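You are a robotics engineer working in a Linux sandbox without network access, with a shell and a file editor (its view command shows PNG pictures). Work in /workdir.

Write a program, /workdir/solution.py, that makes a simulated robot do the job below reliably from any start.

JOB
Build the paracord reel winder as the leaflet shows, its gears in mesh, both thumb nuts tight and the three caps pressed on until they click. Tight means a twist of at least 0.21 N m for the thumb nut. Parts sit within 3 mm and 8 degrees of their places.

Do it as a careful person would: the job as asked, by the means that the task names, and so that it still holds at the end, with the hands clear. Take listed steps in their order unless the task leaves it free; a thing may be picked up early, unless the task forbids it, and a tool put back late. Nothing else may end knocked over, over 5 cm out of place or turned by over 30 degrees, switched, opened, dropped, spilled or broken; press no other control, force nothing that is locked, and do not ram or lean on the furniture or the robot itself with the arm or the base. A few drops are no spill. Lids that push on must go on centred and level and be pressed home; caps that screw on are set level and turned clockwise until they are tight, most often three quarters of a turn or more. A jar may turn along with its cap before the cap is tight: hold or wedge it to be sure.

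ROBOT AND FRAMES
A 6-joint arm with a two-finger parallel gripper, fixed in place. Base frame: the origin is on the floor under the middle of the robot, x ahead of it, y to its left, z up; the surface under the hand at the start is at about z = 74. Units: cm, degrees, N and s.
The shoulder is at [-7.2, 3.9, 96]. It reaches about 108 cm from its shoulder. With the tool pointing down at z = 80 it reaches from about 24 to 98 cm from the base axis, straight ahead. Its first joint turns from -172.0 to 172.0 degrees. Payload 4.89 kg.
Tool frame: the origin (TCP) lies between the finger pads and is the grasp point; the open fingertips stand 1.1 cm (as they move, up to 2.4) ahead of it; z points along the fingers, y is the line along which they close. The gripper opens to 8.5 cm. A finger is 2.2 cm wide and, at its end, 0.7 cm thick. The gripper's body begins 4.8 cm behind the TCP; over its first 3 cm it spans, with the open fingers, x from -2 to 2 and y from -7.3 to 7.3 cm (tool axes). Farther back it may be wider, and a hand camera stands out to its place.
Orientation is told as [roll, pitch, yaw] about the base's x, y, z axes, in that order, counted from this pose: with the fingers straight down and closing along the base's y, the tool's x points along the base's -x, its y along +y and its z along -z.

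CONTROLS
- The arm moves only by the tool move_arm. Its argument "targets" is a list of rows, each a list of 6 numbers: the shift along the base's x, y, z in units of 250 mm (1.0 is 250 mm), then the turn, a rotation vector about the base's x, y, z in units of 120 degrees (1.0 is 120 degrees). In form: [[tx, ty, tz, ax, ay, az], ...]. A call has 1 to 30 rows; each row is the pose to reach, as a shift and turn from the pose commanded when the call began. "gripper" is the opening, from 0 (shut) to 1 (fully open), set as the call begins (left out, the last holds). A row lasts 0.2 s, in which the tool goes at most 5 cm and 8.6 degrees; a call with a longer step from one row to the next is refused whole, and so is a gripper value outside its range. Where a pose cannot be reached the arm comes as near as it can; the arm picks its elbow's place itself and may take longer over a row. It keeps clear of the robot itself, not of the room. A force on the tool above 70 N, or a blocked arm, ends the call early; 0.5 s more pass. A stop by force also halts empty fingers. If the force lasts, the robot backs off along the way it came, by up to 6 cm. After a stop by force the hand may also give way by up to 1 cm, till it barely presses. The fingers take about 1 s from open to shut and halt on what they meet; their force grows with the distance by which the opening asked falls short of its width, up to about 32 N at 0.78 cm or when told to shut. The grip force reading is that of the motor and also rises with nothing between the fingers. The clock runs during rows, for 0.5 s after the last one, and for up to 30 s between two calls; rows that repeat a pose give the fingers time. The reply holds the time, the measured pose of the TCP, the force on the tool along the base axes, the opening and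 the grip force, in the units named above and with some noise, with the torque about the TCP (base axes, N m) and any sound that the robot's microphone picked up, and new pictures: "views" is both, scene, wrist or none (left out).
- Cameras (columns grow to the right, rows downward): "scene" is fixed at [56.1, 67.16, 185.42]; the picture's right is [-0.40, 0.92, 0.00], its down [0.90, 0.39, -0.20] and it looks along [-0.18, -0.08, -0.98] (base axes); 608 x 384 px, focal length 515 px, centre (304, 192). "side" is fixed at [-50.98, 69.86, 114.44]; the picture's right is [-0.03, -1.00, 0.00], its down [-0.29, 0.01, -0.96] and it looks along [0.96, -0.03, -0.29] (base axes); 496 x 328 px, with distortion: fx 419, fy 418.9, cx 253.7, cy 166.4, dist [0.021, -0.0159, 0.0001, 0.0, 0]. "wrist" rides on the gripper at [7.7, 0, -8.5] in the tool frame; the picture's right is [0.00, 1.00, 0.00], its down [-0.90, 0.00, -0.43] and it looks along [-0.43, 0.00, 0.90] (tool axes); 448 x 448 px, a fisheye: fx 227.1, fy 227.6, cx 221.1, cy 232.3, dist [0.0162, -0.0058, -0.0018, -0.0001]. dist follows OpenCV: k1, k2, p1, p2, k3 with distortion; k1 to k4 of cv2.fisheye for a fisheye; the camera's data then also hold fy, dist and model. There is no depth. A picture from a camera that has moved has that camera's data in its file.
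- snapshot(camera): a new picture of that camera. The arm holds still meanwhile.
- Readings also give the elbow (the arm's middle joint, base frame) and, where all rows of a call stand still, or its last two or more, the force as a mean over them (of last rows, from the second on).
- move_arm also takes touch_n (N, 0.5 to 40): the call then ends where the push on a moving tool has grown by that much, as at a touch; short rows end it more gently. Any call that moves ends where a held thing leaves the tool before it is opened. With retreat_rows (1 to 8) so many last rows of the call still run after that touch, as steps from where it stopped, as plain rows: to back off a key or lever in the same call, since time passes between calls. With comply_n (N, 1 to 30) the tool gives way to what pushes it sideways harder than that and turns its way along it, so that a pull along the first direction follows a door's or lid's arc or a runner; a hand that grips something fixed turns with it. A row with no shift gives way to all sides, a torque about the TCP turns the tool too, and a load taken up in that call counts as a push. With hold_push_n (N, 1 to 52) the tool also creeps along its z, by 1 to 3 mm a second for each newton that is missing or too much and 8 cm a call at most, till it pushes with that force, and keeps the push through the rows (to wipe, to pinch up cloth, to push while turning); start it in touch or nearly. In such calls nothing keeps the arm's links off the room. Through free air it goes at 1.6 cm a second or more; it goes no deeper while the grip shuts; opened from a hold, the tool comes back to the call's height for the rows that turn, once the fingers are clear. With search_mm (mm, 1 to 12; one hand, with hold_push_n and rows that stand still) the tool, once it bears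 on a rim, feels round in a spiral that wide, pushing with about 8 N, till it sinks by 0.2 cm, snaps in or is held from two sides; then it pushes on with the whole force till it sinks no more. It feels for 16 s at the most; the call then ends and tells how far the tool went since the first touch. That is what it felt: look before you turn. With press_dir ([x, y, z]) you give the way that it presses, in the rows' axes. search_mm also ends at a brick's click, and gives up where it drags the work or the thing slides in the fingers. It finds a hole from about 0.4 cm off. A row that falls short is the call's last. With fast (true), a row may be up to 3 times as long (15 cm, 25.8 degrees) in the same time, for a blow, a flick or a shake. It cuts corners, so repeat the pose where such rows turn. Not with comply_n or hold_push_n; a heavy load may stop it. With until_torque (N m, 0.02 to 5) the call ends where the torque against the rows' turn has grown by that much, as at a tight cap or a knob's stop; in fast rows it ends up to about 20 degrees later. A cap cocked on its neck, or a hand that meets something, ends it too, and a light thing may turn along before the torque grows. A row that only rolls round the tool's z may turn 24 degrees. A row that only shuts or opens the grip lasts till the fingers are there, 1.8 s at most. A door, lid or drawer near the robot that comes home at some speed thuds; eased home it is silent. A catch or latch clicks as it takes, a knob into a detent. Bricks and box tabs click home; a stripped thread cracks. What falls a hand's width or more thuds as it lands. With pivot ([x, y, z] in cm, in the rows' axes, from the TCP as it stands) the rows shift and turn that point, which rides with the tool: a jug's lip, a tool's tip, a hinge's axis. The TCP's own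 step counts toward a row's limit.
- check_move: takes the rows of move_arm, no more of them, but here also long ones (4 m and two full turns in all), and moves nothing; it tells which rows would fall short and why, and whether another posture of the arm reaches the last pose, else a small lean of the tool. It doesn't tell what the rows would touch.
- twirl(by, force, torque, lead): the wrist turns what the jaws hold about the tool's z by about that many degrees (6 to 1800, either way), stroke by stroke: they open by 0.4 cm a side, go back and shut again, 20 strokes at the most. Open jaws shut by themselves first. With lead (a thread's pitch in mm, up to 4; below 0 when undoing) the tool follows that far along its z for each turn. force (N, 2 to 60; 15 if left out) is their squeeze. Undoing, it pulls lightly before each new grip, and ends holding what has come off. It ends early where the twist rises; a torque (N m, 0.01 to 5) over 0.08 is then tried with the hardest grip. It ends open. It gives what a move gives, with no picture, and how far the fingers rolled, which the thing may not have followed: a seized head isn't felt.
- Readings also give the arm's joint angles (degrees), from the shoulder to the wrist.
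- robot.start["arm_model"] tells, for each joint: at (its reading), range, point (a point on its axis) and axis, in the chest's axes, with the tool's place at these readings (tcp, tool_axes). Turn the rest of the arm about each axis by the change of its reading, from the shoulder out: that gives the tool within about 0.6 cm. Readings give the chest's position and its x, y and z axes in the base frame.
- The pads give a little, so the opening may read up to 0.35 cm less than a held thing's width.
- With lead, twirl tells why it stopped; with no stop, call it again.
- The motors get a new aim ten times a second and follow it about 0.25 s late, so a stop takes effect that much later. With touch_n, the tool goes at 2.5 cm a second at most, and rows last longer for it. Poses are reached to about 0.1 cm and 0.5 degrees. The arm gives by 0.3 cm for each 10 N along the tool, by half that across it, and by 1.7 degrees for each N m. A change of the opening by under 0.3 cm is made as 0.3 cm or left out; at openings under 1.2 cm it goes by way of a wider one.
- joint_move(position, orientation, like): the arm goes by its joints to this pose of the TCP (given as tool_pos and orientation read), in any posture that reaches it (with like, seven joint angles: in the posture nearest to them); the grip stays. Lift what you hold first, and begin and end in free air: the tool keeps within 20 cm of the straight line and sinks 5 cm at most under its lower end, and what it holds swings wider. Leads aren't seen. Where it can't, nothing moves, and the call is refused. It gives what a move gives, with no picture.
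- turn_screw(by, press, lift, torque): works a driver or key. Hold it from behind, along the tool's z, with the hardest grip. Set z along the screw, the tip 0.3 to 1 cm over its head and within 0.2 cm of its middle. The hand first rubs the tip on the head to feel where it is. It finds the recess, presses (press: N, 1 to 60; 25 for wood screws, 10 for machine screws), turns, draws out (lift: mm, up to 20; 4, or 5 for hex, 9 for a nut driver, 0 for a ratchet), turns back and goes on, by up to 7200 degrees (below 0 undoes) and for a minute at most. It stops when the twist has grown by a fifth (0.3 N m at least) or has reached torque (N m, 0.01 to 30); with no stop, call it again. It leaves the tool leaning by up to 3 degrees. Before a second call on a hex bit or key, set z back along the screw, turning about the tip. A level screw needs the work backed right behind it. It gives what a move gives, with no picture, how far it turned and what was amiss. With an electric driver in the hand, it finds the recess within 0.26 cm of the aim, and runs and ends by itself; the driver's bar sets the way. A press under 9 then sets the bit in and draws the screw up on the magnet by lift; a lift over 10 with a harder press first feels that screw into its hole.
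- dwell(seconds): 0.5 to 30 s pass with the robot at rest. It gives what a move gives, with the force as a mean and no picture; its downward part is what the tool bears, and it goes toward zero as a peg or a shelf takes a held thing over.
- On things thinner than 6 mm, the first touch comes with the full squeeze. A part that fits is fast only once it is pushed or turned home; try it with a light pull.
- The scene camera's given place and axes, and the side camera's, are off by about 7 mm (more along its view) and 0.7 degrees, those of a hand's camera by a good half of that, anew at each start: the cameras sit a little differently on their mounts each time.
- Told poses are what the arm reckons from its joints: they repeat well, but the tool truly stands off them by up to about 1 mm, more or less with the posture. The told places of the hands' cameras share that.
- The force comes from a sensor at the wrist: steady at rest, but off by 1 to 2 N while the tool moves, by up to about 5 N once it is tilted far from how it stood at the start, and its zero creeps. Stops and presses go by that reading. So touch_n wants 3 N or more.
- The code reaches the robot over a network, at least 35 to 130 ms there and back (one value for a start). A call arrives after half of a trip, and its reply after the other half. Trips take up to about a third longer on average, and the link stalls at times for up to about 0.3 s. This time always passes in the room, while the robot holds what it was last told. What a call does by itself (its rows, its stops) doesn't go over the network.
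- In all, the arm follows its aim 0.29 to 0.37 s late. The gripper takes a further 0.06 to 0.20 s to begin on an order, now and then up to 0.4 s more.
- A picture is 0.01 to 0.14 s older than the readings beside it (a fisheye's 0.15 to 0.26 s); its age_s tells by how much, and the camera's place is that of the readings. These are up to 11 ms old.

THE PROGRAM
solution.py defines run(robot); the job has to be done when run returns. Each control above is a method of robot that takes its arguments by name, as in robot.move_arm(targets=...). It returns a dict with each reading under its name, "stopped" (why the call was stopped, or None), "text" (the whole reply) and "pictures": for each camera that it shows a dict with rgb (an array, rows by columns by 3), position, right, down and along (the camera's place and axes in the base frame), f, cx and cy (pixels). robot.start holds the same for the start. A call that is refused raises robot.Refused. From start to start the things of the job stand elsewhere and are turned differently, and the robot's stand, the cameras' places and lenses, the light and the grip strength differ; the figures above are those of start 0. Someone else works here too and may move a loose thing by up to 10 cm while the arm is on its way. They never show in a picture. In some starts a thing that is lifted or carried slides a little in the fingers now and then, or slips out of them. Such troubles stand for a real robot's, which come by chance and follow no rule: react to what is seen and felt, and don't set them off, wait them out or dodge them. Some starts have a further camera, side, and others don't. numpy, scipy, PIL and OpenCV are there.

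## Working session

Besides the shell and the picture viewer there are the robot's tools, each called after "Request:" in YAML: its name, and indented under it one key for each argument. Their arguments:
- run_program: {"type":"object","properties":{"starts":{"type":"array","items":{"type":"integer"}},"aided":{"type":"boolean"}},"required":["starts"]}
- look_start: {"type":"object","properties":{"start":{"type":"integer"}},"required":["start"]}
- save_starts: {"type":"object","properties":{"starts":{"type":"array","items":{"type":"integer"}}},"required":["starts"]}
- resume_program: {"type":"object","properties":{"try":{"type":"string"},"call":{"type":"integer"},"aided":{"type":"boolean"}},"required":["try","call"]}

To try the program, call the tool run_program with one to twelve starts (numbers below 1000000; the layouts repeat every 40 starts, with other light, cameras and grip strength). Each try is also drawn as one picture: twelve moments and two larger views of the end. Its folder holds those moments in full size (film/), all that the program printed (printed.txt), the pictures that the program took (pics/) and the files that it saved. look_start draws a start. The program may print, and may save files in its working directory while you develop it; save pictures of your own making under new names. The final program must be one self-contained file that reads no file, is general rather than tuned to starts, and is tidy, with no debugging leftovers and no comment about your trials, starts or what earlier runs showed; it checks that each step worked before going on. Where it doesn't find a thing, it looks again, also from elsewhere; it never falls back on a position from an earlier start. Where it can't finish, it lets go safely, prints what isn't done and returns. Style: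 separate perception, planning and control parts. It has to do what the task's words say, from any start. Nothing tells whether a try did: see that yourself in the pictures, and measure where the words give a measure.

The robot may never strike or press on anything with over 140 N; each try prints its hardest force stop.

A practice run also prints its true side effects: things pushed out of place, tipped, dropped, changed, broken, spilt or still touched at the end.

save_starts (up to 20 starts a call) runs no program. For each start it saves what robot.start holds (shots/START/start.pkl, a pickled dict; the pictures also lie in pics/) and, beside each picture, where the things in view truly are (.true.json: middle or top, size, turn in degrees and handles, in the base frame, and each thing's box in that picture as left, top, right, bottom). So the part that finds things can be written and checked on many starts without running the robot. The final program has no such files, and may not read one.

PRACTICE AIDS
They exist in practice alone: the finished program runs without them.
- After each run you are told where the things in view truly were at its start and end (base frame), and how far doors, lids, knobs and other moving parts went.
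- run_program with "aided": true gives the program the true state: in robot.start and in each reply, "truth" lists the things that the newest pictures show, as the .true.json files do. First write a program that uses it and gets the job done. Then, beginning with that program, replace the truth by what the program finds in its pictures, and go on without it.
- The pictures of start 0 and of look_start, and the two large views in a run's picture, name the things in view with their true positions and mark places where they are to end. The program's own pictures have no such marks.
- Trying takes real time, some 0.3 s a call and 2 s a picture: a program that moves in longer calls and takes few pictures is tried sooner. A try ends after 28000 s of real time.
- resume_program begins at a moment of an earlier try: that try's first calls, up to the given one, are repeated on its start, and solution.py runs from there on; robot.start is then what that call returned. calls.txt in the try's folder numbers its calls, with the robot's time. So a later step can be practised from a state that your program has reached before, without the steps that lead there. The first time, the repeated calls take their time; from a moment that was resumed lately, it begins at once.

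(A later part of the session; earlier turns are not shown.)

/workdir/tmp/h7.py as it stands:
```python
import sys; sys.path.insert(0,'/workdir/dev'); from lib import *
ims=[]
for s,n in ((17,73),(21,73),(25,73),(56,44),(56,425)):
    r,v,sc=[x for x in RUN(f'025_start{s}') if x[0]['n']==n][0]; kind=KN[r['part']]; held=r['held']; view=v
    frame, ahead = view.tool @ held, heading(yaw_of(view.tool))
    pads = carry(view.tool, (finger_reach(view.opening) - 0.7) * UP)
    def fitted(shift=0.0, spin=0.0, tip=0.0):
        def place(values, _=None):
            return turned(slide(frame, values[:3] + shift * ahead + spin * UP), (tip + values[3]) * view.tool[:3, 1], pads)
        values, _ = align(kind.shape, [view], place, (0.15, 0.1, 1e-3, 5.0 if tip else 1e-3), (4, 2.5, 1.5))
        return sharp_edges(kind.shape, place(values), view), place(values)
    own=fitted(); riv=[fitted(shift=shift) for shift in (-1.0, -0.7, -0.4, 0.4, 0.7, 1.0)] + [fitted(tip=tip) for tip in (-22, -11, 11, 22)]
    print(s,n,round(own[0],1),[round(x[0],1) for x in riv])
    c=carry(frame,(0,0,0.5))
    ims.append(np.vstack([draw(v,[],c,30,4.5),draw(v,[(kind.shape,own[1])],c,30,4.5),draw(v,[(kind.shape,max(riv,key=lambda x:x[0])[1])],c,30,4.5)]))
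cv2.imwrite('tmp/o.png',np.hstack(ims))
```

Request:
run_program:
  starts: [27,28,29,31,32,33,34,35,36,37,38,39]
  aided: true

```text
start 27: the program ran to its end; ended at 991 s after 415 calls; force stops 0; side effects: none; picture: runs/026_start27/film.png
truly, at the start (base frame, cm): winder base middle [81.7, 4.6, 79.4], turned -90.0 degrees; shaft bush middle [70.3, 15.2, 74.4], turned 62.0 degrees; large gear middle [75.1, 25.0, 76.3], turned -91.0 degrees; shaft bush middle [83.9, 31.2, 74.4], turned 76.0 degrees; middle gear middle [75.5, 34.2, 75.2], turned 68.0 degrees; shaft bush middle [65.9, 37.9, 74.4], turned 124.0 degrees; small gear middle [63.7, 29.7, 76.3], turned 35.0 degrees; pillar middle [61.8, 17.1, 75.7], turned -130.0 degrees; pillar middle [97.3, 41.2, 75.7], turned 23.0 degrees; bridge plate middle [67.0, -2.6, 75.6], turned -101.0 degrees; crank middle [81.6, -23.0, 76.0], turned 73.0 degrees; winder reel middle [77.2, -34.2, 76.0], turned 66.0 degrees; cord guide middle [89.2, -26.4, 78.9], turned -87.0 degrees; shaft cap middle [70.2, -22.4, 74.7], turned 78.0 degrees; shaft cap middle [83.3, -15.3, 74.7], turned -171.0 degrees; shaft cap middle [62.9, -20.3, 74.7], turned 162.0 degrees
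truly, at the end (base frame, cm): winder base middle [81.6, 4.6, 79.4], turned -90.0 degrees; shaft bush middle [81.6, 12.0, 75.8], turned 62.0 degrees; large gear middle [81.6, 12.0, 78.6], turned -90.0 degrees; shaft bush middle [81.7, 1.6, 75.8], turned 84.0 degrees; middle gear middle [81.7, 6.2, 77.5], turned 61.0 degrees; shaft bush middle [81.7, 6.2, 75.8], turned 124.0 degrees; small gear middle [81.7, 1.7, 78.6], turned 0.0 degrees; pillar middle [81.6, 17.6, 77.1], turned -130.0 degrees; pillar middle [81.7, -4.8, 77.1], turned 24.0 degrees; bridge plate middle [81.6, 6.4, 79.2], turned -90.0 degrees; crank middle [80.0, 12.0, 81.8], turned 0.0 degrees; winder reel middle [81.7, 1.7, 81.8], turned 90.0 degrees; cord guide middle [81.7, -8.8, 78.8], turned -91.0 degrees; shaft cap middle [81.7, 1.6, 84.7], turned 78.0 degrees; shaft cap middle [81.6, 6.2, 80.7], turned -170.0 degrees; shaft cap middle [81.6, 12.0, 82.1], turned 163.0 degrees
grip 26.6 done 17 sim 991 real 619 calls 415 the fingers did not close on the small g#85; search:small gear0

start 28: the program ran to its end; ended at 1021 s after 405 calls; force stops 0; side effects: none; picture: runs/026_start28/film.png
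truly, at the start (base frame, cm): winder base middle [74.8, 13.9, 79.4], turned -88.0 degrees; shaft bush middle [60.8, 36.9, 74.4], turned 14.0 degrees; large gear middle [74.1, 35.7, 76.3], turned -109.0 degrees; shaft bush middle [48.0, 17.9, 74.4], turned -29.0 degrees; middle gear middle [85.9, 44.6, 75.2], turned -9.0 degrees; shaft bush middle [61.7, 52.4, 74.4], turned -58.0 degrees; small gear middle [61.5, 23.5, 76.3], turned 12.0 degrees; pillar middle [64.7, 45.3, 75.7], turned -154.0 degrees; pillar middle [51.4, 53.0, 75.7], turned -11.0 degrees; bridge plate middle [54.2, 13.9, 75.6], turned -89.0 degrees; crank middle [63.7, 9.7, 76.0], turned 36.0 degrees; winder reel middle [54.3, -27.0, 76.0], turned 164.0 degrees; cord guide middle [64.7, -18.7, 78.9], turned -54.0 degrees; shaft cap middle [78.2, -25.9, 74.7], turned 3.0 degrees; shaft cap middle [66.2, 2.6, 74.7], turned 15.0 degrees; shaft cap middle [70.7, -25.8, 74.7], turned 117.0 degrees
truly, at the end (base frame, cm): winder base middle [74.8, 13.9, 79.4], turned -88.0 degrees; shaft bush middle [74.8, 15.5, 75.8], turned 16.0 degrees; large gear middle [74.6, 21.2, 78.6], turned -88.0 degrees; shaft bush middle [74.6, 21.2, 75.8], turned -27.0 degrees; middle gear middle [74.7, 15.5, 77.5], turned -19.0 degrees; shaft bush middle [74.9, 11.0, 75.8], turned -54.0 degrees; small gear middle [74.9, 11.0, 78.6], turned 3.0 degrees; pillar middle [75.1, 4.5, 77.1], turned -152.0 degrees; pillar middle [74.4, 26.9, 77.1], turned -9.0 degrees; bridge plate middle [74.8, 15.7, 79.2], turned -88.0 degrees; crank middle [73.0, 21.2, 81.8], turned 2.0 degrees; winder reel middle [74.9, 11.0, 81.8], turned -180.0 degrees; cord guide middle [75.2, 0.4, 78.8], turned -90.0 degrees; shaft cap middle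 [74.9, 10.9, 84.7], turned 2.0 degrees; shaft cap middle [74.6, 21.3, 82.1], turned 17.0 degrees; shaft cap middle [74.8, 15.5, 80.7], turned 119.0 degrees
grip 36.9 done 17 sim 1021 real 670 calls 405

start 29: the program ran to its end; ended at 1198 s after 474 calls; force stops 0; side effects: none; picture: runs/026_start29/film.png
truly, at the start (base frame, cm): winder base middle [49.5, 57.8, 79.4], turned -44.0 degrees; shaft bush middle [14.7, 59.3, 74.4], turned -106.0 degrees; large gear middle [32.0, 70.7, 76.3], turned -107.0 degrees; shaft bush middle [24.1, 75.4, 74.4], turned -155.0 degrees; middle gear middle [12.7, 76.0, 75.2], turned -134.0 degrees; shaft bush middle [34.2, 79.8, 74.4], turned 157.0 degrees; small gear middle [28.9, 55.5, 76.3], turned -62.0 degrees; pillar middle [34.3, 53.4, 75.7], turned 144.0 degrees; pillar middle [18.5, 66.0, 75.7], turned -47.0 degrees; bridge plate middle [35.3, 39.8, 75.6], turned -43.0 degrees; crank middle [49.5, 25.0, 76.0], turned -73.0 degrees; winder reel middle [66.0, 29.1, 76.0], turned 14.0 degrees; cord guide middle [71.8, 39.2, 78.9], turned -70.0 degrees; shaft cap middle [65.9, 17.8, 74.7], turned 72.0 degrees; shaft cap middle [59.1, 33.9, 74.7], turned 44.0 degrees; shaft cap middle [62.3, 42.9, 74.7], turned 59.0 degrees
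truly, at the end (base frame, cm): winder base middle [49.5, 57.8, 79.4], turned -44.0 degrees; shaft bush middle [51.6, 55.7, 75.8], turned -97.0 degrees; large gear middle [44.3, 63.0, 78.6], turned -134.0 degrees; shaft bush middle [44.3, 62.9, 75.8], turned -159.0 degrees; middle gear middle [48.4, 58.9, 77.5], turned -134.0 degrees; shaft bush middle [48.4, 58.9, 75.8], turned 153.0 degrees; small gear middle [51.7, 55.7, 78.6], turned -44.0 degrees; pillar middle [56.3, 51.2, 77.1], turned 140.0 degrees; pillar middle [40.2, 66.8, 77.1], turned -51.0 degrees; bridge plate middle [48.3, 59.0, 79.2], turned -44.0 degrees; crank middle [43.2, 61.8, 81.8], turned 46.0 degrees; winder reel middle [51.7, 55.7, 81.8], turned 46.0 degrees; cord guide middle [59.2, 48.4, 78.8], turned -44.0 degrees; shaft cap middle [51.7, 55.7, 84.7], turned 47.0 degrees; shaft cap middle [44.2, 62.9, 82.1], turned 39.0 degrees; shaft cap middle [48.4, 58.9, 80.7], turned 55.0 degrees
grip 22.6 done 17 sim 1198 real 747 calls 474 search:bush0; rub_round; the thumb nut is not down and tight#265; search:thumb nut0; rub_round; rub_round; the fingers met something beside the ree#382; search:reel0

start 31: the program ran to its end; ended at 1197 s after 466 calls; force stops 0; side effects: none; picture: runs/026_start31/film.png
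truly, at the start (base frame, cm): winder base middle [46.5, 52.8, 79.4], turned -49.0 degrees; shaft bush middle [28.5, 88.5, 74.4], turned 122.0 degrees; large gear middle [21.5, 66.9, 76.3], turned 58.0 degrees; shaft bush middle [27.5, 54.8, 74.4], turned 56.0 degrees; middle gear middle [5.4, 68.2, 75.2], turned -150.0 degrees; shaft bush middle [31.7, 75.7, 74.4], turned 86.0 degrees; small gear middle [35.2, 47.0, 76.3], turned -8.0 degrees; pillar middle [12.5, 62.1, 75.7], turned -101.0 degrees; pillar middle [16.5, 53.0, 75.7], turned -84.0 degrees; bridge plate middle [32.9, 35.8, 75.6], turned -48.0 degrees; crank middle [41.4, 39.2, 76.0], turned -45.0 degrees; winder reel middle [49.1, 18.4, 76.0], turned 48.0 degrees; cord guide middle [74.0, 26.1, 78.9], turned -38.0 degrees; shaft cap middle [58.0, 34.6, 74.7], turned -59.0 degrees; shaft cap middle [59.4, 17.6, 74.7], turned -113.0 degrees; shaft cap middle [60.4, 24.4, 74.7], turned -100.0 degrees
truly, at the end (base frame, cm): winder base middle [46.5, 52.8, 79.4], turned -49.0 degrees; shaft bush middle [48.5, 50.6, 75.8], turned 123.0 degrees; large gear middle [41.7, 58.4, 78.6], turned 42.0 degrees; shaft bush middle [45.4, 54.0, 75.8], turned 58.0 degrees; middle gear middle [45.5, 54.0, 77.5], turned -159.0 degrees; shaft bush middle [41.7, 58.4, 75.8], turned 87.0 degrees; small gear middle [48.5, 50.6, 78.6], turned -49.0 degrees; pillar middle [38.0, 62.6, 77.1], turned -100.0 degrees; pillar middle [52.7, 45.8, 77.1], turned -82.0 degrees; bridge plate middle [45.4, 54.2, 79.2], turned -49.0 degrees; crank middle [40.5, 57.3, 81.8], turned 42.0 degrees; winder reel middle [48.4, 50.6, 81.8], turned 42.0 degrees; cord guide middle [55.3, 42.7, 78.8], turned -49.0 degrees; shaft cap middle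 [41.7, 58.4, 82.1], turned -58.0 degrees; shaft cap middle [45.4, 54.0, 80.7], turned -110.0 degrees; shaft cap middle [48.5, 50.6, 84.7], turned -99.0 degrees
grip 45.0 done 17 sim 1197 real 727 calls 466 the bush has slid in the fingers#57; set_down; search:bush0; the fingers did not close on the bush#80; search:bush0; the part has slipped#115; search:bush0

start 32: the program ran to its end; ended at 1140 s after 447 calls; force stops 0; side effects: none; picture: runs/026_start32/film.png
truly, at the start (base frame, cm): winder base middle [51.1, 52.5, 79.4], turned 140.0 degrees; shaft bush middle [40.9, 50.3, 74.4], turned 168.0 degrees; large gear middle [35.8, 72.0, 76.3], turned 171.0 degrees; shaft bush middle [22.9, 54.3, 74.4], turned -104.0 degrees; middle gear middle [15.8, 73.6, 75.2], turned -154.0 degrees; shaft bush middle [19.3, 67.6, 74.4], turned -130.0 degrees; small gear middle [24.2, 64.3, 76.3], turned -100.0 degrees; pillar middle [30.1, 56.0, 75.7], turned 69.0 degrees; pillar middle [27.4, 86.6, 75.7], turned -78.0 degrees; bridge plate middle [40.3, 41.3, 75.6], turned -39.0 degrees; crank middle [65.7, 19.8, 76.0], turned 11.0 degrees; winder reel middle [52.9, 28.7, 76.0], turned 135.0 degrees; cord guide middle [69.6, 31.0, 78.9], turned -49.0 degrees; shaft cap middle [57.3, 11.7, 74.7], turned -86.0 degrees; shaft cap middle [62.4, 33.6, 74.7], turned 69.0 degrees; shaft cap middle [41.5, 28.6, 74.7], turned 19.0 degrees
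truly, at the end (base frame, cm): winder base middle [51.1, 52.5, 79.4], turned 140.0 degrees; shaft bush middle [48.8, 54.5, 75.8], turned 163.0 degrees; large gear middle [56.7, 47.8, 78.6], turned 143.0 degrees; shaft bush middle [56.7, 47.8, 75.8], turned -104.0 degrees; middle gear middle [52.3, 51.5, 77.5], turned -150.0 degrees; shaft bush middle [52.3, 51.6, 75.8], turned -130.0 degrees; small gear middle [48.8, 54.5, 78.6], turned -131.0 degrees; pillar middle [61.1, 44.3, 77.1], turned 69.0 degrees; pillar middle [43.8, 58.6, 77.1], turned -86.0 degrees; bridge plate middle [52.4, 51.4, 79.2], turned 140.0 degrees; crank middle [57.7, 49.1, 81.8], turned -127.0 degrees; winder reel middle [48.8, 54.4, 81.8], turned 140.0 degrees; cord guide middle [40.8, 61.1, 78.8], turned -40.0 degrees; shaft cap middle [48.8, 54.4, 84.7], turned -86.0 degrees; shaft cap middle [52.3, 51.5, 80.7], turned 70.0 degrees; shaft cap middle [56.7, 47.8, 82.1], turned 20.0 degrees
grip 26.8 done 17 sim 1140 real 689 calls 447 the part has slipped#139; search:pillar90; set_down; search:pillar0

start 33: the program ran to its end; ended at 1055 s after 433 calls; force stops 0; side effects: none; picture: runs/026_start33/film.png
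truly, at the start (base frame, cm): winder base middle [70.4, 30.0, 79.4], turned -85.0 degrees; shaft bush middle [59.1, 27.5, 74.4], turned 85.0 degrees; large gear middle [87.9, 49.1, 76.3], turned 64.0 degrees; shaft bush middle [45.4, 53.8, 74.4], turned -22.0 degrees; middle gear middle [48.9, 46.5, 75.2], turned -103.0 degrees; shaft bush middle [53.3, 12.1, 74.4], turned 17.0 degrees; small gear middle [69.8, 51.1, 76.3], turned -92.0 degrees; pillar middle [47.2, 34.8, 75.7], turned -52.0 degrees; pillar middle [55.1, 26.3, 75.7], turned 50.0 degrees; bridge plate middle [46.9, 17.6, 75.6], turned -85.0 degrees; crank middle [58.6, 13.7, 76.0], turned -96.0 degrees; winder reel middle [63.0, 2.6, 76.0], turned -11.0 degrees; cord guide middle [68.7, -17.0, 78.9], turned -125.0 degrees; shaft cap middle [63.2, -7.2, 74.7], turned -65.0 degrees; shaft cap middle [68.8, -7.3, 74.7], turned -30.0 degrees; shaft cap middle [54.8, 1.8, 74.7], turned 171.0 degrees
truly, at the end (base frame, cm): winder base middle [70.4, 30.0, 79.4], turned -85.0 degrees; shaft bush middle [70.6, 27.0, 75.8], turned 79.0 degrees; large gear middle [69.7, 37.3, 78.6], turned 95.0 degrees; shaft bush middle [70.2, 31.6, 75.8], turned -27.0 degrees; middle gear middle [70.2, 31.5, 77.5], turned -95.0 degrees; shaft bush middle [69.7, 37.3, 75.8], turned 12.0 degrees; small gear middle [70.6, 26.9, 78.6], turned -84.0 degrees; pillar middle [71.2, 20.6, 77.1], turned -57.0 degrees; pillar middle [69.2, 42.8, 77.1], turned 45.0 degrees; bridge plate middle [70.2, 31.7, 79.2], turned -85.0 degrees; crank middle [68.1, 37.1, 81.8], turned 5.0 degrees; winder reel middle [70.6, 26.9, 81.8], turned 6.0 degrees; cord guide middle [71.6, 16.5, 78.8], turned -85.0 degrees; shaft cap middle [69.7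, 37.3, 82.1], turned -70.0 degrees; shaft cap middle [70.6, 27.0, 84.7], turned -45.0 degrees; shaft cap middle [70.2, 31.5, 80.7], turned 166.0 degrees
grip 31.5 done 17 sim 1055 real 661 calls 433 the cap has slid in the fingers#384; set_down; search:cap0

start 34: the program ran to its end; ended at 971 s after 401 calls; force stops 0; side effects: none; picture: runs/026_start34/film.png
truly, at the start (base frame, cm): winder base middle [58.8, 60.1, 79.4], turned -49.0 degrees; shaft bush middle [29.4, 64.7, 74.4], turned 97.0 degrees; large gear middle [20.1, 72.9, 76.3], turned -53.0 degrees; shaft bush middle [43.2, 74.1, 74.4], turned 48.0 degrees; middle gear middle [37.2, 79.6, 75.2], turned 42.0 degrees; shaft bush middle [31.7, 74.8, 74.4], turned -156.0 degrees; small gear middle [36.5, 62.1, 76.3], turned 108.0 degrees; pillar middle [22.0, 80.8, 75.7], turned -69.0 degrees; pillar middle [47.2, 58.6, 75.7], turned -118.0 degrees; bridge plate middle [41.5, 46.0, 75.6], turned -49.0 degrees; crank middle [50.9, 50.5, 76.0], turned -46.0 degrees; winder reel middle [74.3, 44.2, 76.0], turned -37.0 degrees; cord guide middle [89.7, 43.7, 78.9], turned -81.0 degrees; shaft cap middle [80.5, 36.5, 74.7], turned -168.0 degrees; shaft cap middle [79.8, 27.2, 74.7], turned 25.0 degrees; shaft cap middle [58.1, 28.5, 74.7], turned -80.0 degrees
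truly, at the end (base frame, cm): winder base middle [58.8, 60.1, 79.4], turned -49.0 degrees; shaft bush middle [54.1, 65.6, 75.8], turned 98.0 degrees; large gear middle [54.0, 65.7, 78.6], turned -48.0 degrees; shaft bush middle [57.8, 61.2, 75.8], turned 49.0 degrees; middle gear middle [57.8, 61.3, 77.5], turned 41.0 degrees; shaft bush middle [60.8, 57.8, 75.8], turned -154.0 degrees; small gear middle [60.8, 57.8, 78.6], turned 129.0 degrees; pillar middle [50.3, 69.9, 77.1], turned -68.0 degrees; pillar middle [65.0, 53.0, 77.1], turned -117.0 degrees; bridge plate middle [57.7, 61.4, 79.2], turned -49.0 degrees; crank middle [52.8, 64.6, 81.8], turned 41.0 degrees; winder reel middle [60.8, 57.8, 81.8], turned -49.0 degrees; cord guide middle [67.6, 49.9, 78.8], turned -49.0 degrees; shaft cap middle [57.8, 61.3, 80.7], turned -168.0 degrees; shaft cap middle [60.8, 57.8, 84.7], turned 26.0 degrees; shaft cap middle [54.0, 65.6, 82.1], turned -79.0 degrees
grip 34.8 done 17 sim 971 real 608 calls 401

start 35: the program ran to its end; ended at 1038 s after 417 calls; force stops 0; side effects: none; picture: runs/026_start35/film.png
truly, at the start (base frame, cm): winder base middle [53.1, 47.5, 79.4], turned -44.0 degrees; shaft bush middle [22.8, 63.6, 74.4], turned -83.0 degrees; large gear middle [32.5, 48.1, 76.3], turned -77.0 degrees; shaft bush middle [24.4, 41.4, 74.4], turned -166.0 degrees; middle gear middle [17.8, 49.4, 75.2], turned 58.0 degrees; shaft bush middle [28.0, 65.7, 74.4], turned -75.0 degrees; small gear middle [24.7, 77.0, 76.3], turned -113.0 degrees; pillar middle [8.0, 57.7, 75.7], turned 178.0 degrees; pillar middle [38.7, 77.7, 75.7], turned 7.0 degrees; bridge plate middle [40.2, 27.8, 75.6], turned -47.0 degrees;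 crank middle [50.9, 33.4, 76.0], turned 88.0 degrees; winder reel middle [61.5, 24.5, 76.0], turned 14.0 degrees; cord guide middle [75.3, 21.8, 78.9], turned -66.0 degrees; shaft cap middle [69.5, 14.1, 74.7], turned -88.0 degrees; shaft cap middle [80.7, 37.4, 74.7], turned 37.0 degrees; shaft cap middle [58.0, 11.1, 74.7], turned -12.0 degrees
truly, at the end (base frame, cm): winder base middle [53.1, 47.5, 79.4], turned -44.0 degrees; shaft bush middle [47.9, 52.7, 75.8], turned -87.0 degrees; large gear middle [47.9, 52.7, 78.6], turned -44.0 degrees; shaft bush middle [52.0, 48.7, 75.8], turned -171.0 degrees; middle gear middle [52.0, 48.7, 77.5], turned 66.0 degrees; shaft bush middle [55.3, 45.5, 75.8], turned -82.0 degrees; small gear middle [55.3, 45.5, 78.6], turned -134.0 degrees; pillar middle [43.9, 56.6, 77.1], turned 173.0 degrees; pillar middle [59.9, 40.9, 77.1], turned 3.0 degrees; bridge plate middle [51.9, 48.8, 79.2], turned -44.0 degrees; crank middle [46.8, 51.5, 81.8], turned 46.0 degrees; winder reel middle [55.3, 45.5, 81.8], turned 46.0 degrees; cord guide middle [62.8, 38.2, 78.8], turned -45.0 degrees; shaft cap middle [55.3, 45.4, 84.7], turned -92.0 degrees; shaft cap middle [52.0, 48.6, 80.7], turned 13.0 degrees; shaft cap middle [47.9, 52.7, 82.1], turned -16.0 degrees
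grip 30.9 done 17 sim 1038 real 651 calls 417 the fingers did not close on the bush#43; search:bush0

start 36: the program ran to its end; ended at 1038 s after 416 calls; force stops 0; side effects: none; picture: runs/026_start36/film.png
truly, at the start (base frame, cm): winder base middle [54.0, 48.5, 79.4], turned -35.0 degrees; shaft bush middle [25.5, 69.0, 74.4], turned -140.0 degrees; large gear middle [39.7, 82.0, 76.3], turned 22.0 degrees; shaft bush middle [20.5, 70.1, 74.4], turned 46.0 degrees; middle gear middle [17.2, 64.3, 75.2], turned 27.0 degrees; shaft bush middle [23.6, 59.9, 74.4], turned 14.0 degrees; small gear middle [18.6, 51.8, 76.3], turned 82.0 degrees; pillar middle [28.2, 57.8, 75.7], turned 89.0 degrees; pillar middle [28.8, 52.8, 75.7], turned 106.0 degrees; bridge plate middle [39.3, 37.1, 75.6], turned -45.0 degrees; crank middle [37.5, 67.9, 76.0], turned -70.0 degrees; winder reel middle [78.1, 25.0, 76.0], turned -61.0 degrees; cord guide middle [72.8, 35.4, 78.9], turned -31.0 degrees; shaft cap middle [54.4, 31.1, 74.7], turned -85.0 degrees; shaft cap middle [63.3, 24.1, 74.7], turned -41.0 degrees; shaft cap middle [39.3, 48.2, 74.7], turned 37.0 degrees
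truly, at the end (base frame, cm): winder base middle [54.0, 48.5, 79.4], turned -35.0 degrees; shaft bush middle [56.5, 46.7, 75.8], turned -144.0 degrees; large gear middle [48.0, 52.7, 78.6], turned 55.0 degrees; shaft bush middle [52.7, 49.4, 75.8], turned 50.0 degrees; middle gear middle [52.8, 49.4, 77.5], turned 35.0 degrees; shaft bush middle [48.0, 52.8, 75.8], turned 18.0 degrees; small gear middle [56.5, 46.7, 78.6], turned 55.0 degrees; pillar middle [61.7, 43.0, 77.1], turned 93.0 degrees; pillar middle [43.4, 56.0, 77.1], turned 111.0 degrees; bridge plate middle [52.5, 49.5, 79.2], turned -35.0 degrees; crank middle [47.1, 51.4, 81.8], turned 55.0 degrees; winder reel middle [56.4, 46.7, 81.8], turned -35.0 degrees; cord guide middle [65.0, 40.7, 78.8], turned -35.0 degrees; shaft cap middle [48.0, 52.7, 82.1], turned -81.0 degrees; shaft cap middle [52.7, 49.4, 80.7], turned -37.0 degrees; shaft cap middle [56.5, 46.7, 84.7], turned 32.0 degrees
grip 22.5 done 17 sim 1038 real 675 calls 416 feel_round; rub_round; rub_round

start 37: the program ran to its end; ended at 1177 s after 472 calls; force stops 0; side effects: none; picture: runs/026_start37/film.png
truly, at the start (base frame, cm): winder base middle [60.2, 59.3, 79.4], turned -48.0 degrees; shaft bush middle [28.0, 73.8, 74.4], turned 171.0 degrees; large gear middle [24.6, 65.9, 76.3], turned 123.0 degrees; shaft bush middle [34.5, 64.3, 74.4], turned 122.0 degrees; middle gear middle [30.6, 81.5, 75.2], turned -65.0 degrees; shaft bush middle [21.1, 77.7, 74.4], turned -99.0 degrees; small gear middle [44.8, 89.2, 76.3], turned -142.0 degrees; pillar middle [39.5, 80.4, 75.7], turned -172.0 degrees; pillar middle [43.2, 60.3, 75.7], turned 40.0 degrees; bridge plate middle [44.7, 46.4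, 75.6], turned -45.0 degrees; crank middle [51.0, 52.3, 76.0], turned -174.0 degrees; winder reel middle [74.9, 30.9, 76.0], turned -12.0 degrees; cord guide middle [84.0, 35.4, 78.9], turned -59.0 degrees; shaft cap middle [54.0, 31.0, 74.7], turned 50.0 degrees; shaft cap middle [60.3, 42.5, 74.7], turned 3.0 degrees; shaft cap middle [79.3, 24.5, 74.7], turned -156.0 degrees
truly, at the end (base frame, cm): winder base middle [60.2, 59.3, 79.4], turned -48.0 degrees; shaft bush middle [59.2, 60.5, 75.8], turned 173.0 degrees; large gear middle [55.3, 64.7, 78.6], turned 132.0 degrees; shaft bush middle [55.3, 64.7, 75.8], turned 124.0 degrees; middle gear middle [59.2, 60.5, 77.5], turned -58.0 degrees; shaft bush middle [62.3, 57.0, 75.8], turned -100.0 degrees; small gear middle [62.3, 57.1, 78.6], turned -138.0 degrees; pillar middle [51.5, 68.9, 77.1], turned -171.0 degrees; pillar middle [66.6, 52.3, 77.1], turned 41.0 degrees; bridge plate middle [59.1, 60.6, 79.2], turned -48.0 degrees; crank middle [54.0, 63.7, 81.8], turned 42.0 degrees; winder reel middle [62.3, 57.0, 81.8], turned -47.0 degrees; cord guide middle [69.3, 49.3, 78.8], turned -48.0 degrees; shaft cap middle [55.3, 64.7, 82.1], turned 52.0 degrees; shaft cap middle [59.2, 60.4, 80.7], turned 2.0 degrees; shaft cap middle [62.2, 57.1, 84.7], turned -144.0 degrees
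grip 33.2 done 17 sim 1177 real 738 calls 472 the part has slipped#72; search:bush0; the middle gear has slid in the fingers#120; the part has slipped#123; search:middle gear0; the large gear has slid in the fingers#157; set_down; search:large gear0

start 38: the program ran to its end; ended at 1083 s after 429 calls; force stops 0; side effects: none; picture: runs/026_start38/film.png
truly, at the start (base frame, cm): winder base middle [56.7, 61.1, 79.4], turned -51.0 degrees; shaft bush middle [46.4, 54.7, 74.4], turned -92.0 degrees; large gear middle [23.6, 65.0, 76.3], turned 41.0 degrees; shaft bush middle [38.9, 71.2, 74.4], turned -124.0 degrees; middle gear middle [26.9, 75.8, 75.2], turned 49.0 degrees; shaft bush middle [37.1, 80.8, 74.4], turned 57.0 degrees; small gear middle [46.6, 95.0, 76.3], turned -16.0 degrees; pillar middle [31.3, 83.4, 75.7], turned -117.0 degrees; pillar middle [42.7, 77.2, 75.7], turned 2.0 degrees; bridge plate middle [43.2, 46.7, 75.6], turned -53.0 degrees; crank middle [55.4, 48.8, 76.0], turned -38.0 degrees; winder reel middle [72.4, 24.4, 76.0], turned -139.0 degrees; cord guide middle [84.7, 36.0, 78.9], turned -49.0 degrees; shaft cap middle [59.1, 34.9, 74.7], turned 125.0 degrees; shaft cap middle [77.8, 43.8, 74.7], turned 19.0 degrees; shaft cap middle [68.2, 41.9, 74.7], turned 162.0 degrees
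truly, at the end (base frame, cm): winder base middle [56.7, 61.1, 79.4], turned -50.0 degrees; shaft bush middle [55.6, 62.3, 75.8], turned -92.0 degrees; large gear middle [52.0, 66.8, 78.6], turned 40.0 degrees; shaft bush middle [52.0, 66.7, 75.8], turned -125.0 degrees; middle gear middle [55.6, 62.3, 77.5], turned 40.0 degrees; shaft bush middle [58.6, 58.8, 75.8], turned 54.0 degrees; small gear middle [58.6, 58.8, 78.6], turned -50.0 degrees; pillar middle [48.4, 71.1, 77.1], turned -118.0 degrees; pillar middle [62.7, 53.8, 77.1], turned 1.0 degrees; bridge plate middle [55.6, 62.5, 79.2], turned -50.0 degrees; crank middle [50.8, 65.7, 81.8], turned 40.0 degrees; winder reel middle [58.6, 58.9, 81.8], turned -141.0 degrees; cord guide middle [65.2, 50.8, 78.8], turned 129.0 degrees; shaft cap middle [58.6, 58.8, 84.7], turned 124.0 degrees; shaft cap middle [52.0, 66.8, 82.1], turned 18.0 degrees; shaft cap middle [55.7, 62.3, 80.7], turned 161.0 degrees
grip 39.0 done 17 sim 1083 real 684 calls 429 the cap has slid in the fingers#379; set_down; search:cap0

start 39: the program ran to its end; ended at 1215 s after 456 calls; force stops 0; side effects: none; picture: runs/026_start39/film.png
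truly, at the start (base frame, cm): winder base middle [50.1, 52.7, 79.4], turned -45.0 degrees; shaft bush middle [29.1, 64.8, 74.4], turned -57.0 degrees; large gear middle [23.2, 72.3, 76.3], turned -74.0 degrees; shaft bush middle [13.4, 63.1, 74.4], turned -4.0 degrees; middle gear middle [6.2, 66.1, 75.2], turned 105.0 degrees; shaft bush middle [34.6, 62.9, 74.4], turned -120.0 degrees; small gear middle [13.6, 75.1, 76.3], turned -137.0 degrees; pillar middle [45.3, 68.3, 75.7], turned -64.0 degrees; pillar middle [30.4, 86.3, 75.7], turned 76.0 degrees; bridge plate middle [31.4, 48.9, 75.6], turned -33.0 degrees; crank middle [39.2, 71.7, 76.0], turned -28.0 degrees; winder reel middle [56.0, 19.9, 76.0], turned 118.0 degrees; cord guide middle [64.7, 32.1, 78.9], turned -54.0 degrees; shaft cap middle [66.0, 22.8, 74.7], turned 160.0 degrees; shaft cap middle [70.1, 37.5, 74.7], turned 8.0 degrees; shaft cap middle [73.2, 28.7, 74.7], turned -162.0 degrees
truly, at the end (base frame, cm): winder base middle [50.1, 52.6, 79.4], turned -45.0 degrees; shaft bush middle [52.2, 50.5, 75.8], turned -51.0 degrees; large gear middle [44.9, 57.8, 78.6], turned -44.0 degrees; shaft bush middle [44.9, 57.8, 75.8], turned -7.0 degrees; middle gear middle [49.0, 53.8, 77.5], turned 106.0 degrees; shaft bush middle [49.0, 53.8, 75.8], turned -115.0 degrees; small gear middle [52.2, 50.5, 78.6], turned -135.0 degrees; pillar middle [56.8, 46.0, 77.1], turned -58.0 degrees; pillar middle [40.9, 61.8, 77.1], turned 71.0 degrees; bridge plate middle [48.9, 53.9, 79.2], turned -45.0 degrees; crank middle [43.8, 56.6, 81.8], turned 46.0 degrees; winder reel middle [52.2, 50.5, 81.8], turned 137.0 degrees; cord guide middle [59.6, 43.2, 78.8], turned -44.0 degrees; shaft cap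 middle [44.9, 57.8, 82.1], turned 155.0 degrees; shaft cap middle [49.0, 53.8, 80.7], turned -27.0 degrees; shaft cap middle [52.2, 50.5, 84.7], turned -167.0 degrees
grip 22.7 done 17 sim 1214 real 732 calls 456 search:bush0; search:middle gear0; the middle gear has slid in the fingers#123; set_down; search:middle gear0; rub_round
```

```bash
cd /workdir && cp -r src bak/src_026; for s in 31 33 37 38 39; do echo == $s; grep -B3 "has slid" runs/026_start$s/log.txt | grep "truth-held\|slid" | cut -c1-150; done; echo == 29; grep -B14 -A34 "not down and tight" runs/026_start29/log.txt | cut -c1-190
```

```text
== 31
    truth-held [ 0.02 -0.02  0.08] 0 [1.8, 1.8, 0.9] 0
  ! hover the bush has slid in the fingers #57
== 33
    truth-held [0.07 0.08 0.16] 0 [2.4, 2.4, 1.4] 0
  ! hover the cap has slid in the fingers #384
== 37
    truth-held [ 0.11 -0.07  0.8 ] 1 [5.9, 5.9, 2.4] 0
  ! hover the middle gear has slid in the fingers #120
    truth-held [0.11 0.09 1.6 ] -6 [6.5, 6.5, 4.7] 0
  ! hover the large gear has slid in the fingers #157
== 38
    truth-held [ 0.08 -0.11 -0.1 ] -0 [2.4, 2.4, 1.4] 0
  ! hover the cap has slid in the fingers #379
== 39
    truth-held [ 0.03 -0.    0.52] 3 [5.9, 5.9, 2.4] 0
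  ! hover the middle gear has slid in the fingers #123
== 29
   aim_at  -> True t499 #191 F0.0 w4.85  
   fit_held  -> [-0.02 -0.02  2.63]/70.0  
   take  -> None t507 #195 F-0.7 w2.75  foot[ 16.04 -14.44   2.01] 
   fit_held  -> [-0.02 -0.03  2.63]/70.0  
   refit_base  -> [49.56 57.76 74.05]/-44.3  
   hover  -> [40.29 66.79 79.65]/-4.3 t514 #197 F0.0 w2.75  foot[-12.96   0.     8.27] 
   sink (0.96,10.00) -> True t518 #199 F3.8 w2.75  foot[-12.94  -0.04   6.35] 
   lower  -> None t518 #199 F3.8 w2.75  foot[-12.94  -0.04   6.35] 
   is_seated  -> True  
   sink (2.50,10.00,0.40) -> True t531 #205 F0.1 w3.75  
   STOP stopped in row 3: the torque grew by the amount asked; the commanded pose is now the measured one #255 [-0.05, 0.01, -0.2]
   sink (2.54,8.00,0.15) -> False t674 #262 F1.0 w0.00 S 
   touch  -> -0.08 t674 #262 F1.0 w0.00 S 
   rub_round (40.00,60.00,0.30) -> False t683 #264 F39.8 w0.00  
  ! screw_down the thumb nut is not down and tight #265
   find_on_pin  -> (97.68,thumb nut[40.29 66.76 79.65]/-44.3)  
   find_fallen  -> (0.26,thumb nut[30.15 58.17 74.  ]/0.0)  
   find_fallen  -> (0.00,None)  
   recognise  -> (0.00,None) t735 #285 F0.0 w8.50  
   search (thumb nut[40.29 66.79 79.65]/-44.3,thumb nut@-12.9) -> thumb nut[40.29 66.76 79.65]/-44.3 t735 #285 F0.0 w8.50  (22s)
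   sink (2.50,10.00,0.40) -> True t745 #288 F-0.1 w3.65  
   STOP stopped in row 3: the torque grew by the amount asked; the commanded pose is now the measured one #290 [-0.04, 0.03, -0.09]
   sink (2.54,8.00,0.15) -> False t769 #297 F0.9 w0.00 S 
   touch  -> -0.07 t769 #297 F0.9 w0.00 S 
   STOP stopped in row 18: the torque grew by the amount asked; the commanded pose is now the measured one #299 [-0.05, 0.09, 0.03]
   rub_round (40.00,60.00,0.30) -> True t778 #299 F3.2 w0.00 S 
   screw_down  -> None t780 #300 F-0.6 w0.00  (26s)
   complete (thumb nut@-12.9) -> None t780 #300 F-0.6 w0.00  (182s)
   plan_move  -> (thumb nut[80.77 47.38 74.05]/-0.0,G[c1.2 lean10 yaw10 o4.8],R[c0.0 [56.33 51.17 79.65]/-4.3],True)  
   aim_at  -> True t787 #302 F0.0 w4.80  
   fit_held  -> [ 0.3  -0.    2.78]/9.7/t170  
   take  -> None t795 #306 F-1.2 w2.80  foot[29.6  14.36  2.02] 
   fit_held  -> [0.36 0.03 2.77]/9.7/t170  
   refit_base  -> [49.56 57.77 74.05]/-44.4  
   hover  -> [56.3  51.16 79.65]/-4.4 t802 #308 F0.0 w2.80  foot[9.44 0.   8.28] 
   sink (0.94,10.00) -> True t805 #310 F4.3 w2.80  foot[ 9.38 -0.03  6.36] 
   lower  -> None t805 #310 F4.3 w2.80  foot[ 9.38 -0.03  6.36] 
   is_seated  -> True  
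   sink (2.50,10.00,0.40) -> True t818 #316 F0.2 w3.75  
   STOP stopped in row 4: the torque grew by the amount asked; the commanded pose is now the measured one #366 [0.01, 0.06, 0.0]
   sink (2.54,8.00,0.15) -> False t952 #373 F0.5 w0.00 S 
   touch  -> -0.05 t952 #373 F0.5 w0.00 S 
   STOP stopped in row 20: the torque grew by the amount asked; the commanded pose is now the measured one #375 [-0.16, -0.01, 0.02]
   rub_round (40.00,60.00,0.30) -> True t962 #375 F3.6 w0.00 S 
   screw_down  -> None t964 #376 F-0.3 w0.00  (100s)
   complete (thumb nut@9.4) -> None t964 #376 F-0.3 w0.00  (115s)
   plan_move  -> (reel[65.99 29.03 74.05]/14.1,G[c1.2 lean-10 yaw134 o8.2],R[c0.1 [51.68 55.69 79.81]/45.6],True)  
   aim_at  -> True t973 #379 F0.0 w8.20  
  ! take the fingers met something beside the reel #382
```

```bash
cd /workdir && export OMP_NUM_THREADS=1; grep -h "  search" runs/026_start{29,39,31,37}/log.txt | cut -c1-130; grep -B7 -A3 "has slid" runs/026_start37/log.txt | cut -c1-150;  sed -i 's/for s,n in .*/for s,n in ((31,57),(33,384),(38,379),(37,120),(37,157),(39,123)):/; s/025_start/026_start/; s/,c,30,4.5)/,c,30*Z,3.7\/Z)/g; s/    c=carry(frame,(0,0,0.5))/    c=carry(frame,(0,0,0.5)); Z=3 if kind.period else 1; print(v.tool[:3,3],r["pic"].get("age_s"))/' tmp/h7.py; python3 tmp/h7.py
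```

```text
   search (bush[48.41 58.86 75.48]/-4.3,bush@-1.6) -> bush[48.47 58.85 75.43]/-44.3 t222 #85 F0.0 w8.50  (25s)
   search (thumb nut[40.29 66.79 79.65]/-44.3,thumb nut@-12.9) -> thumb nut[40.29 66.76 79.65]/-44.3 t735 #285 F0.0 w8.50  (22s)
   search (reel[66.02 29.09 74.05]/13.6,reel@3.0) -> reel[61.02 27.46 74.05]/10.5 t986 #386 F0.0 w8.50  
   search (bush[49.   53.8  75.43]/5.3,bush@-1.6) -> bush[49.   53.74 75.41]/-45.1 t235 #85 F0.0 w8.50  (30s)
   search (middle gear[ 6.14 66.14 74.03]/4.7,small gear@3.0) -> middle gear[10.21 67.85 74.03]/4.9 t284 #102 F0.0 w8.50  
   search (middle gear[ 9.49 67.42 74.46]/0.4,middle gear@-1.6) -> middle gear[ 9.46 67.38 74.03]/3.2 t394 #140 F0.0 w8.47  
   search (bush[28.72 78.32 74.1 ]/0.1,bush@-1.6) -> bush[28.77 78.34 74.06]/0.0 t191 #73 F0.0 w8.50  
   search (bush[28.75 78.32 74.06]/0.0,bush@-1.6) -> bush[34.47 79.61 74.06]/0.0 t240 #92 F0.0 w8.48  
   search (bush[48.4  50.59 80.16]/1.0,bush@3.0) -> bush[48.54 50.61 75.44]/-49.0 t361 #137 F0.0 w8.50  (26s)
   search (bush[47.63 64.38 79.54]/1.1,bush@3.0) -> bush[43.77 66.96 74.04]/-0.0 t226 #86 F0.0 w8.50  (20s)
   search (middle gear[28.86 80.23 79.56]/20.1,middle gear@-1.6) -> middle gear[32.61 77.63 74.04]/3.2 t365 #137 F0.0 w8.50  
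   search (large gear[33.79 68.91 75.63]/40.1,large gear@-7.4) -> large gear[33.8  68.9  74.04]/33.4 t464 #174 F0.0 w8.50  (21s)
   plan_move  -> (middle gear[30.57 81.48 74.04]/14.4,G[c0.0 lean0 yaw84 o4.1],R[c0.7 [59.09 60.51 76.32]/21.9],True)  
   aim_at  -> True t307 #115 F0.0 w4.07  
    truth-held [-0.01 -0.1   0.04] 1 [5.9, 5.9, 2.4] 0
   fit_held  -> [-0.06  0.01  3.63]/70.1  
   take  -> None t315 #119 F-0.9 w2.09  foot[-36.27  -7.12   2.02] 
    truth-held [ 0.11 -0.07  0.8 ] 1 [5.9, 5.9, 2.4] 0
   fit_held  -> None  
  ! hover the middle gear has slid in the fingers #120
   STOP stopped in row 20: the held thing left the tool; the commanded pose is now the measured one #123 [0.01, -0.06, 0.02]
  ! set_down the part has slipped #123
   get_free  -> None t334 #126 F0.4 w3.10  
--
   plan_move  -> (large gear[24.51 65.94 74.04]/33.2,G[c0.0 lean0 yaw173 o4.1],R[c0.7 [55.27 64.81 76.32]/41.9],True)  
   aim_at  -> True t406 #152 F0.0 w4.03  
    truth-held [ 0.11 -0.07 -0.01] -0 [6.5, 6.5, 4.7] 0
   fit_held  -> [-0.02 -0.04  3.69]/140.0  
   take  -> None t414 #156 F-0.4 w2.09  foot[-28.86 -22.08   2.01] 
    truth-held [0.11 0.09 1.6 ] -6 [6.5, 6.5, 4.7] 0
   fit_held  -> None  
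  ! hover the large gear has slid in the fingers #157
   sink (3.05,5.00,0.30) -> False t429 #161 F1.2 w2.05 S foot[-24.77 -13.24   1.59] 
   set_down  -> None t433 #163 F0.4 w3.10  
   get_free  -> None t433 #163 F0.4 w3.10  
31 57 14.6 [np.float64(9.8), np.float64(16.2), np.float64(12.5), np.float64(12.8), np.float64(10.3), np.float64(11.4), np.float64(15.8), np.float64(21.6), np.float64(22.4), np.float64(20.0)]
[45.54 54.04 85.09] 0.195
33 384 8.3 [np.float64(12.0), np.float64(4.4), np.float64(4.6), np.float64(2.1), np.float64(1.6), np.float64(1.2), np.float64(16.7), np.float64(11.6), np.float64(6.7), np.float64(13.3)]
[70.67 26.89 89.01] 0.229
38 379 9.2 [np.float64(1.1), np.float64(9.1), np.float64(4.5), np.float64(-0.7), np.float64(-0.5), np.float64(-0.8), np.float64(18.6), np.float64(13.1), np.float64(11.4), np.float64(14.5)]
[58.52 58.81 88.85] 0.19
37 120 11.5 [np.float64(14.0), np.float64(17.5), np.float64(32.6), np.float64(8.7), np.float64(7.9), np.float64(3.6), np.float64(11.9), np.float64(15.1), np.float64(13.6), np.float64(9.6)]
[59.15 60.46 86.03] 0.21
37 157 4.2 [np.float64(14.4), np.float64(13.4), np.float64(7.8), np.float64(4.9), np.float64(-2.9), np.float64(2.7), np.float64(17.8), np.float64(6.9), np.float64(2.9), np.float64(2.0)]
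[55.32 64.74 87.44] 0.202
39 123 10.7 [np.float64(12.4), np.float64(12.8), np.float64(26.0), np.float64(11.2), np.float64(3.1), np.float64(4.1), np.float64(14.7), np.float64(12.7), np.float64(7.8), np.float64(9.0)]
[48.98 53.76 86.03] 0.192
```

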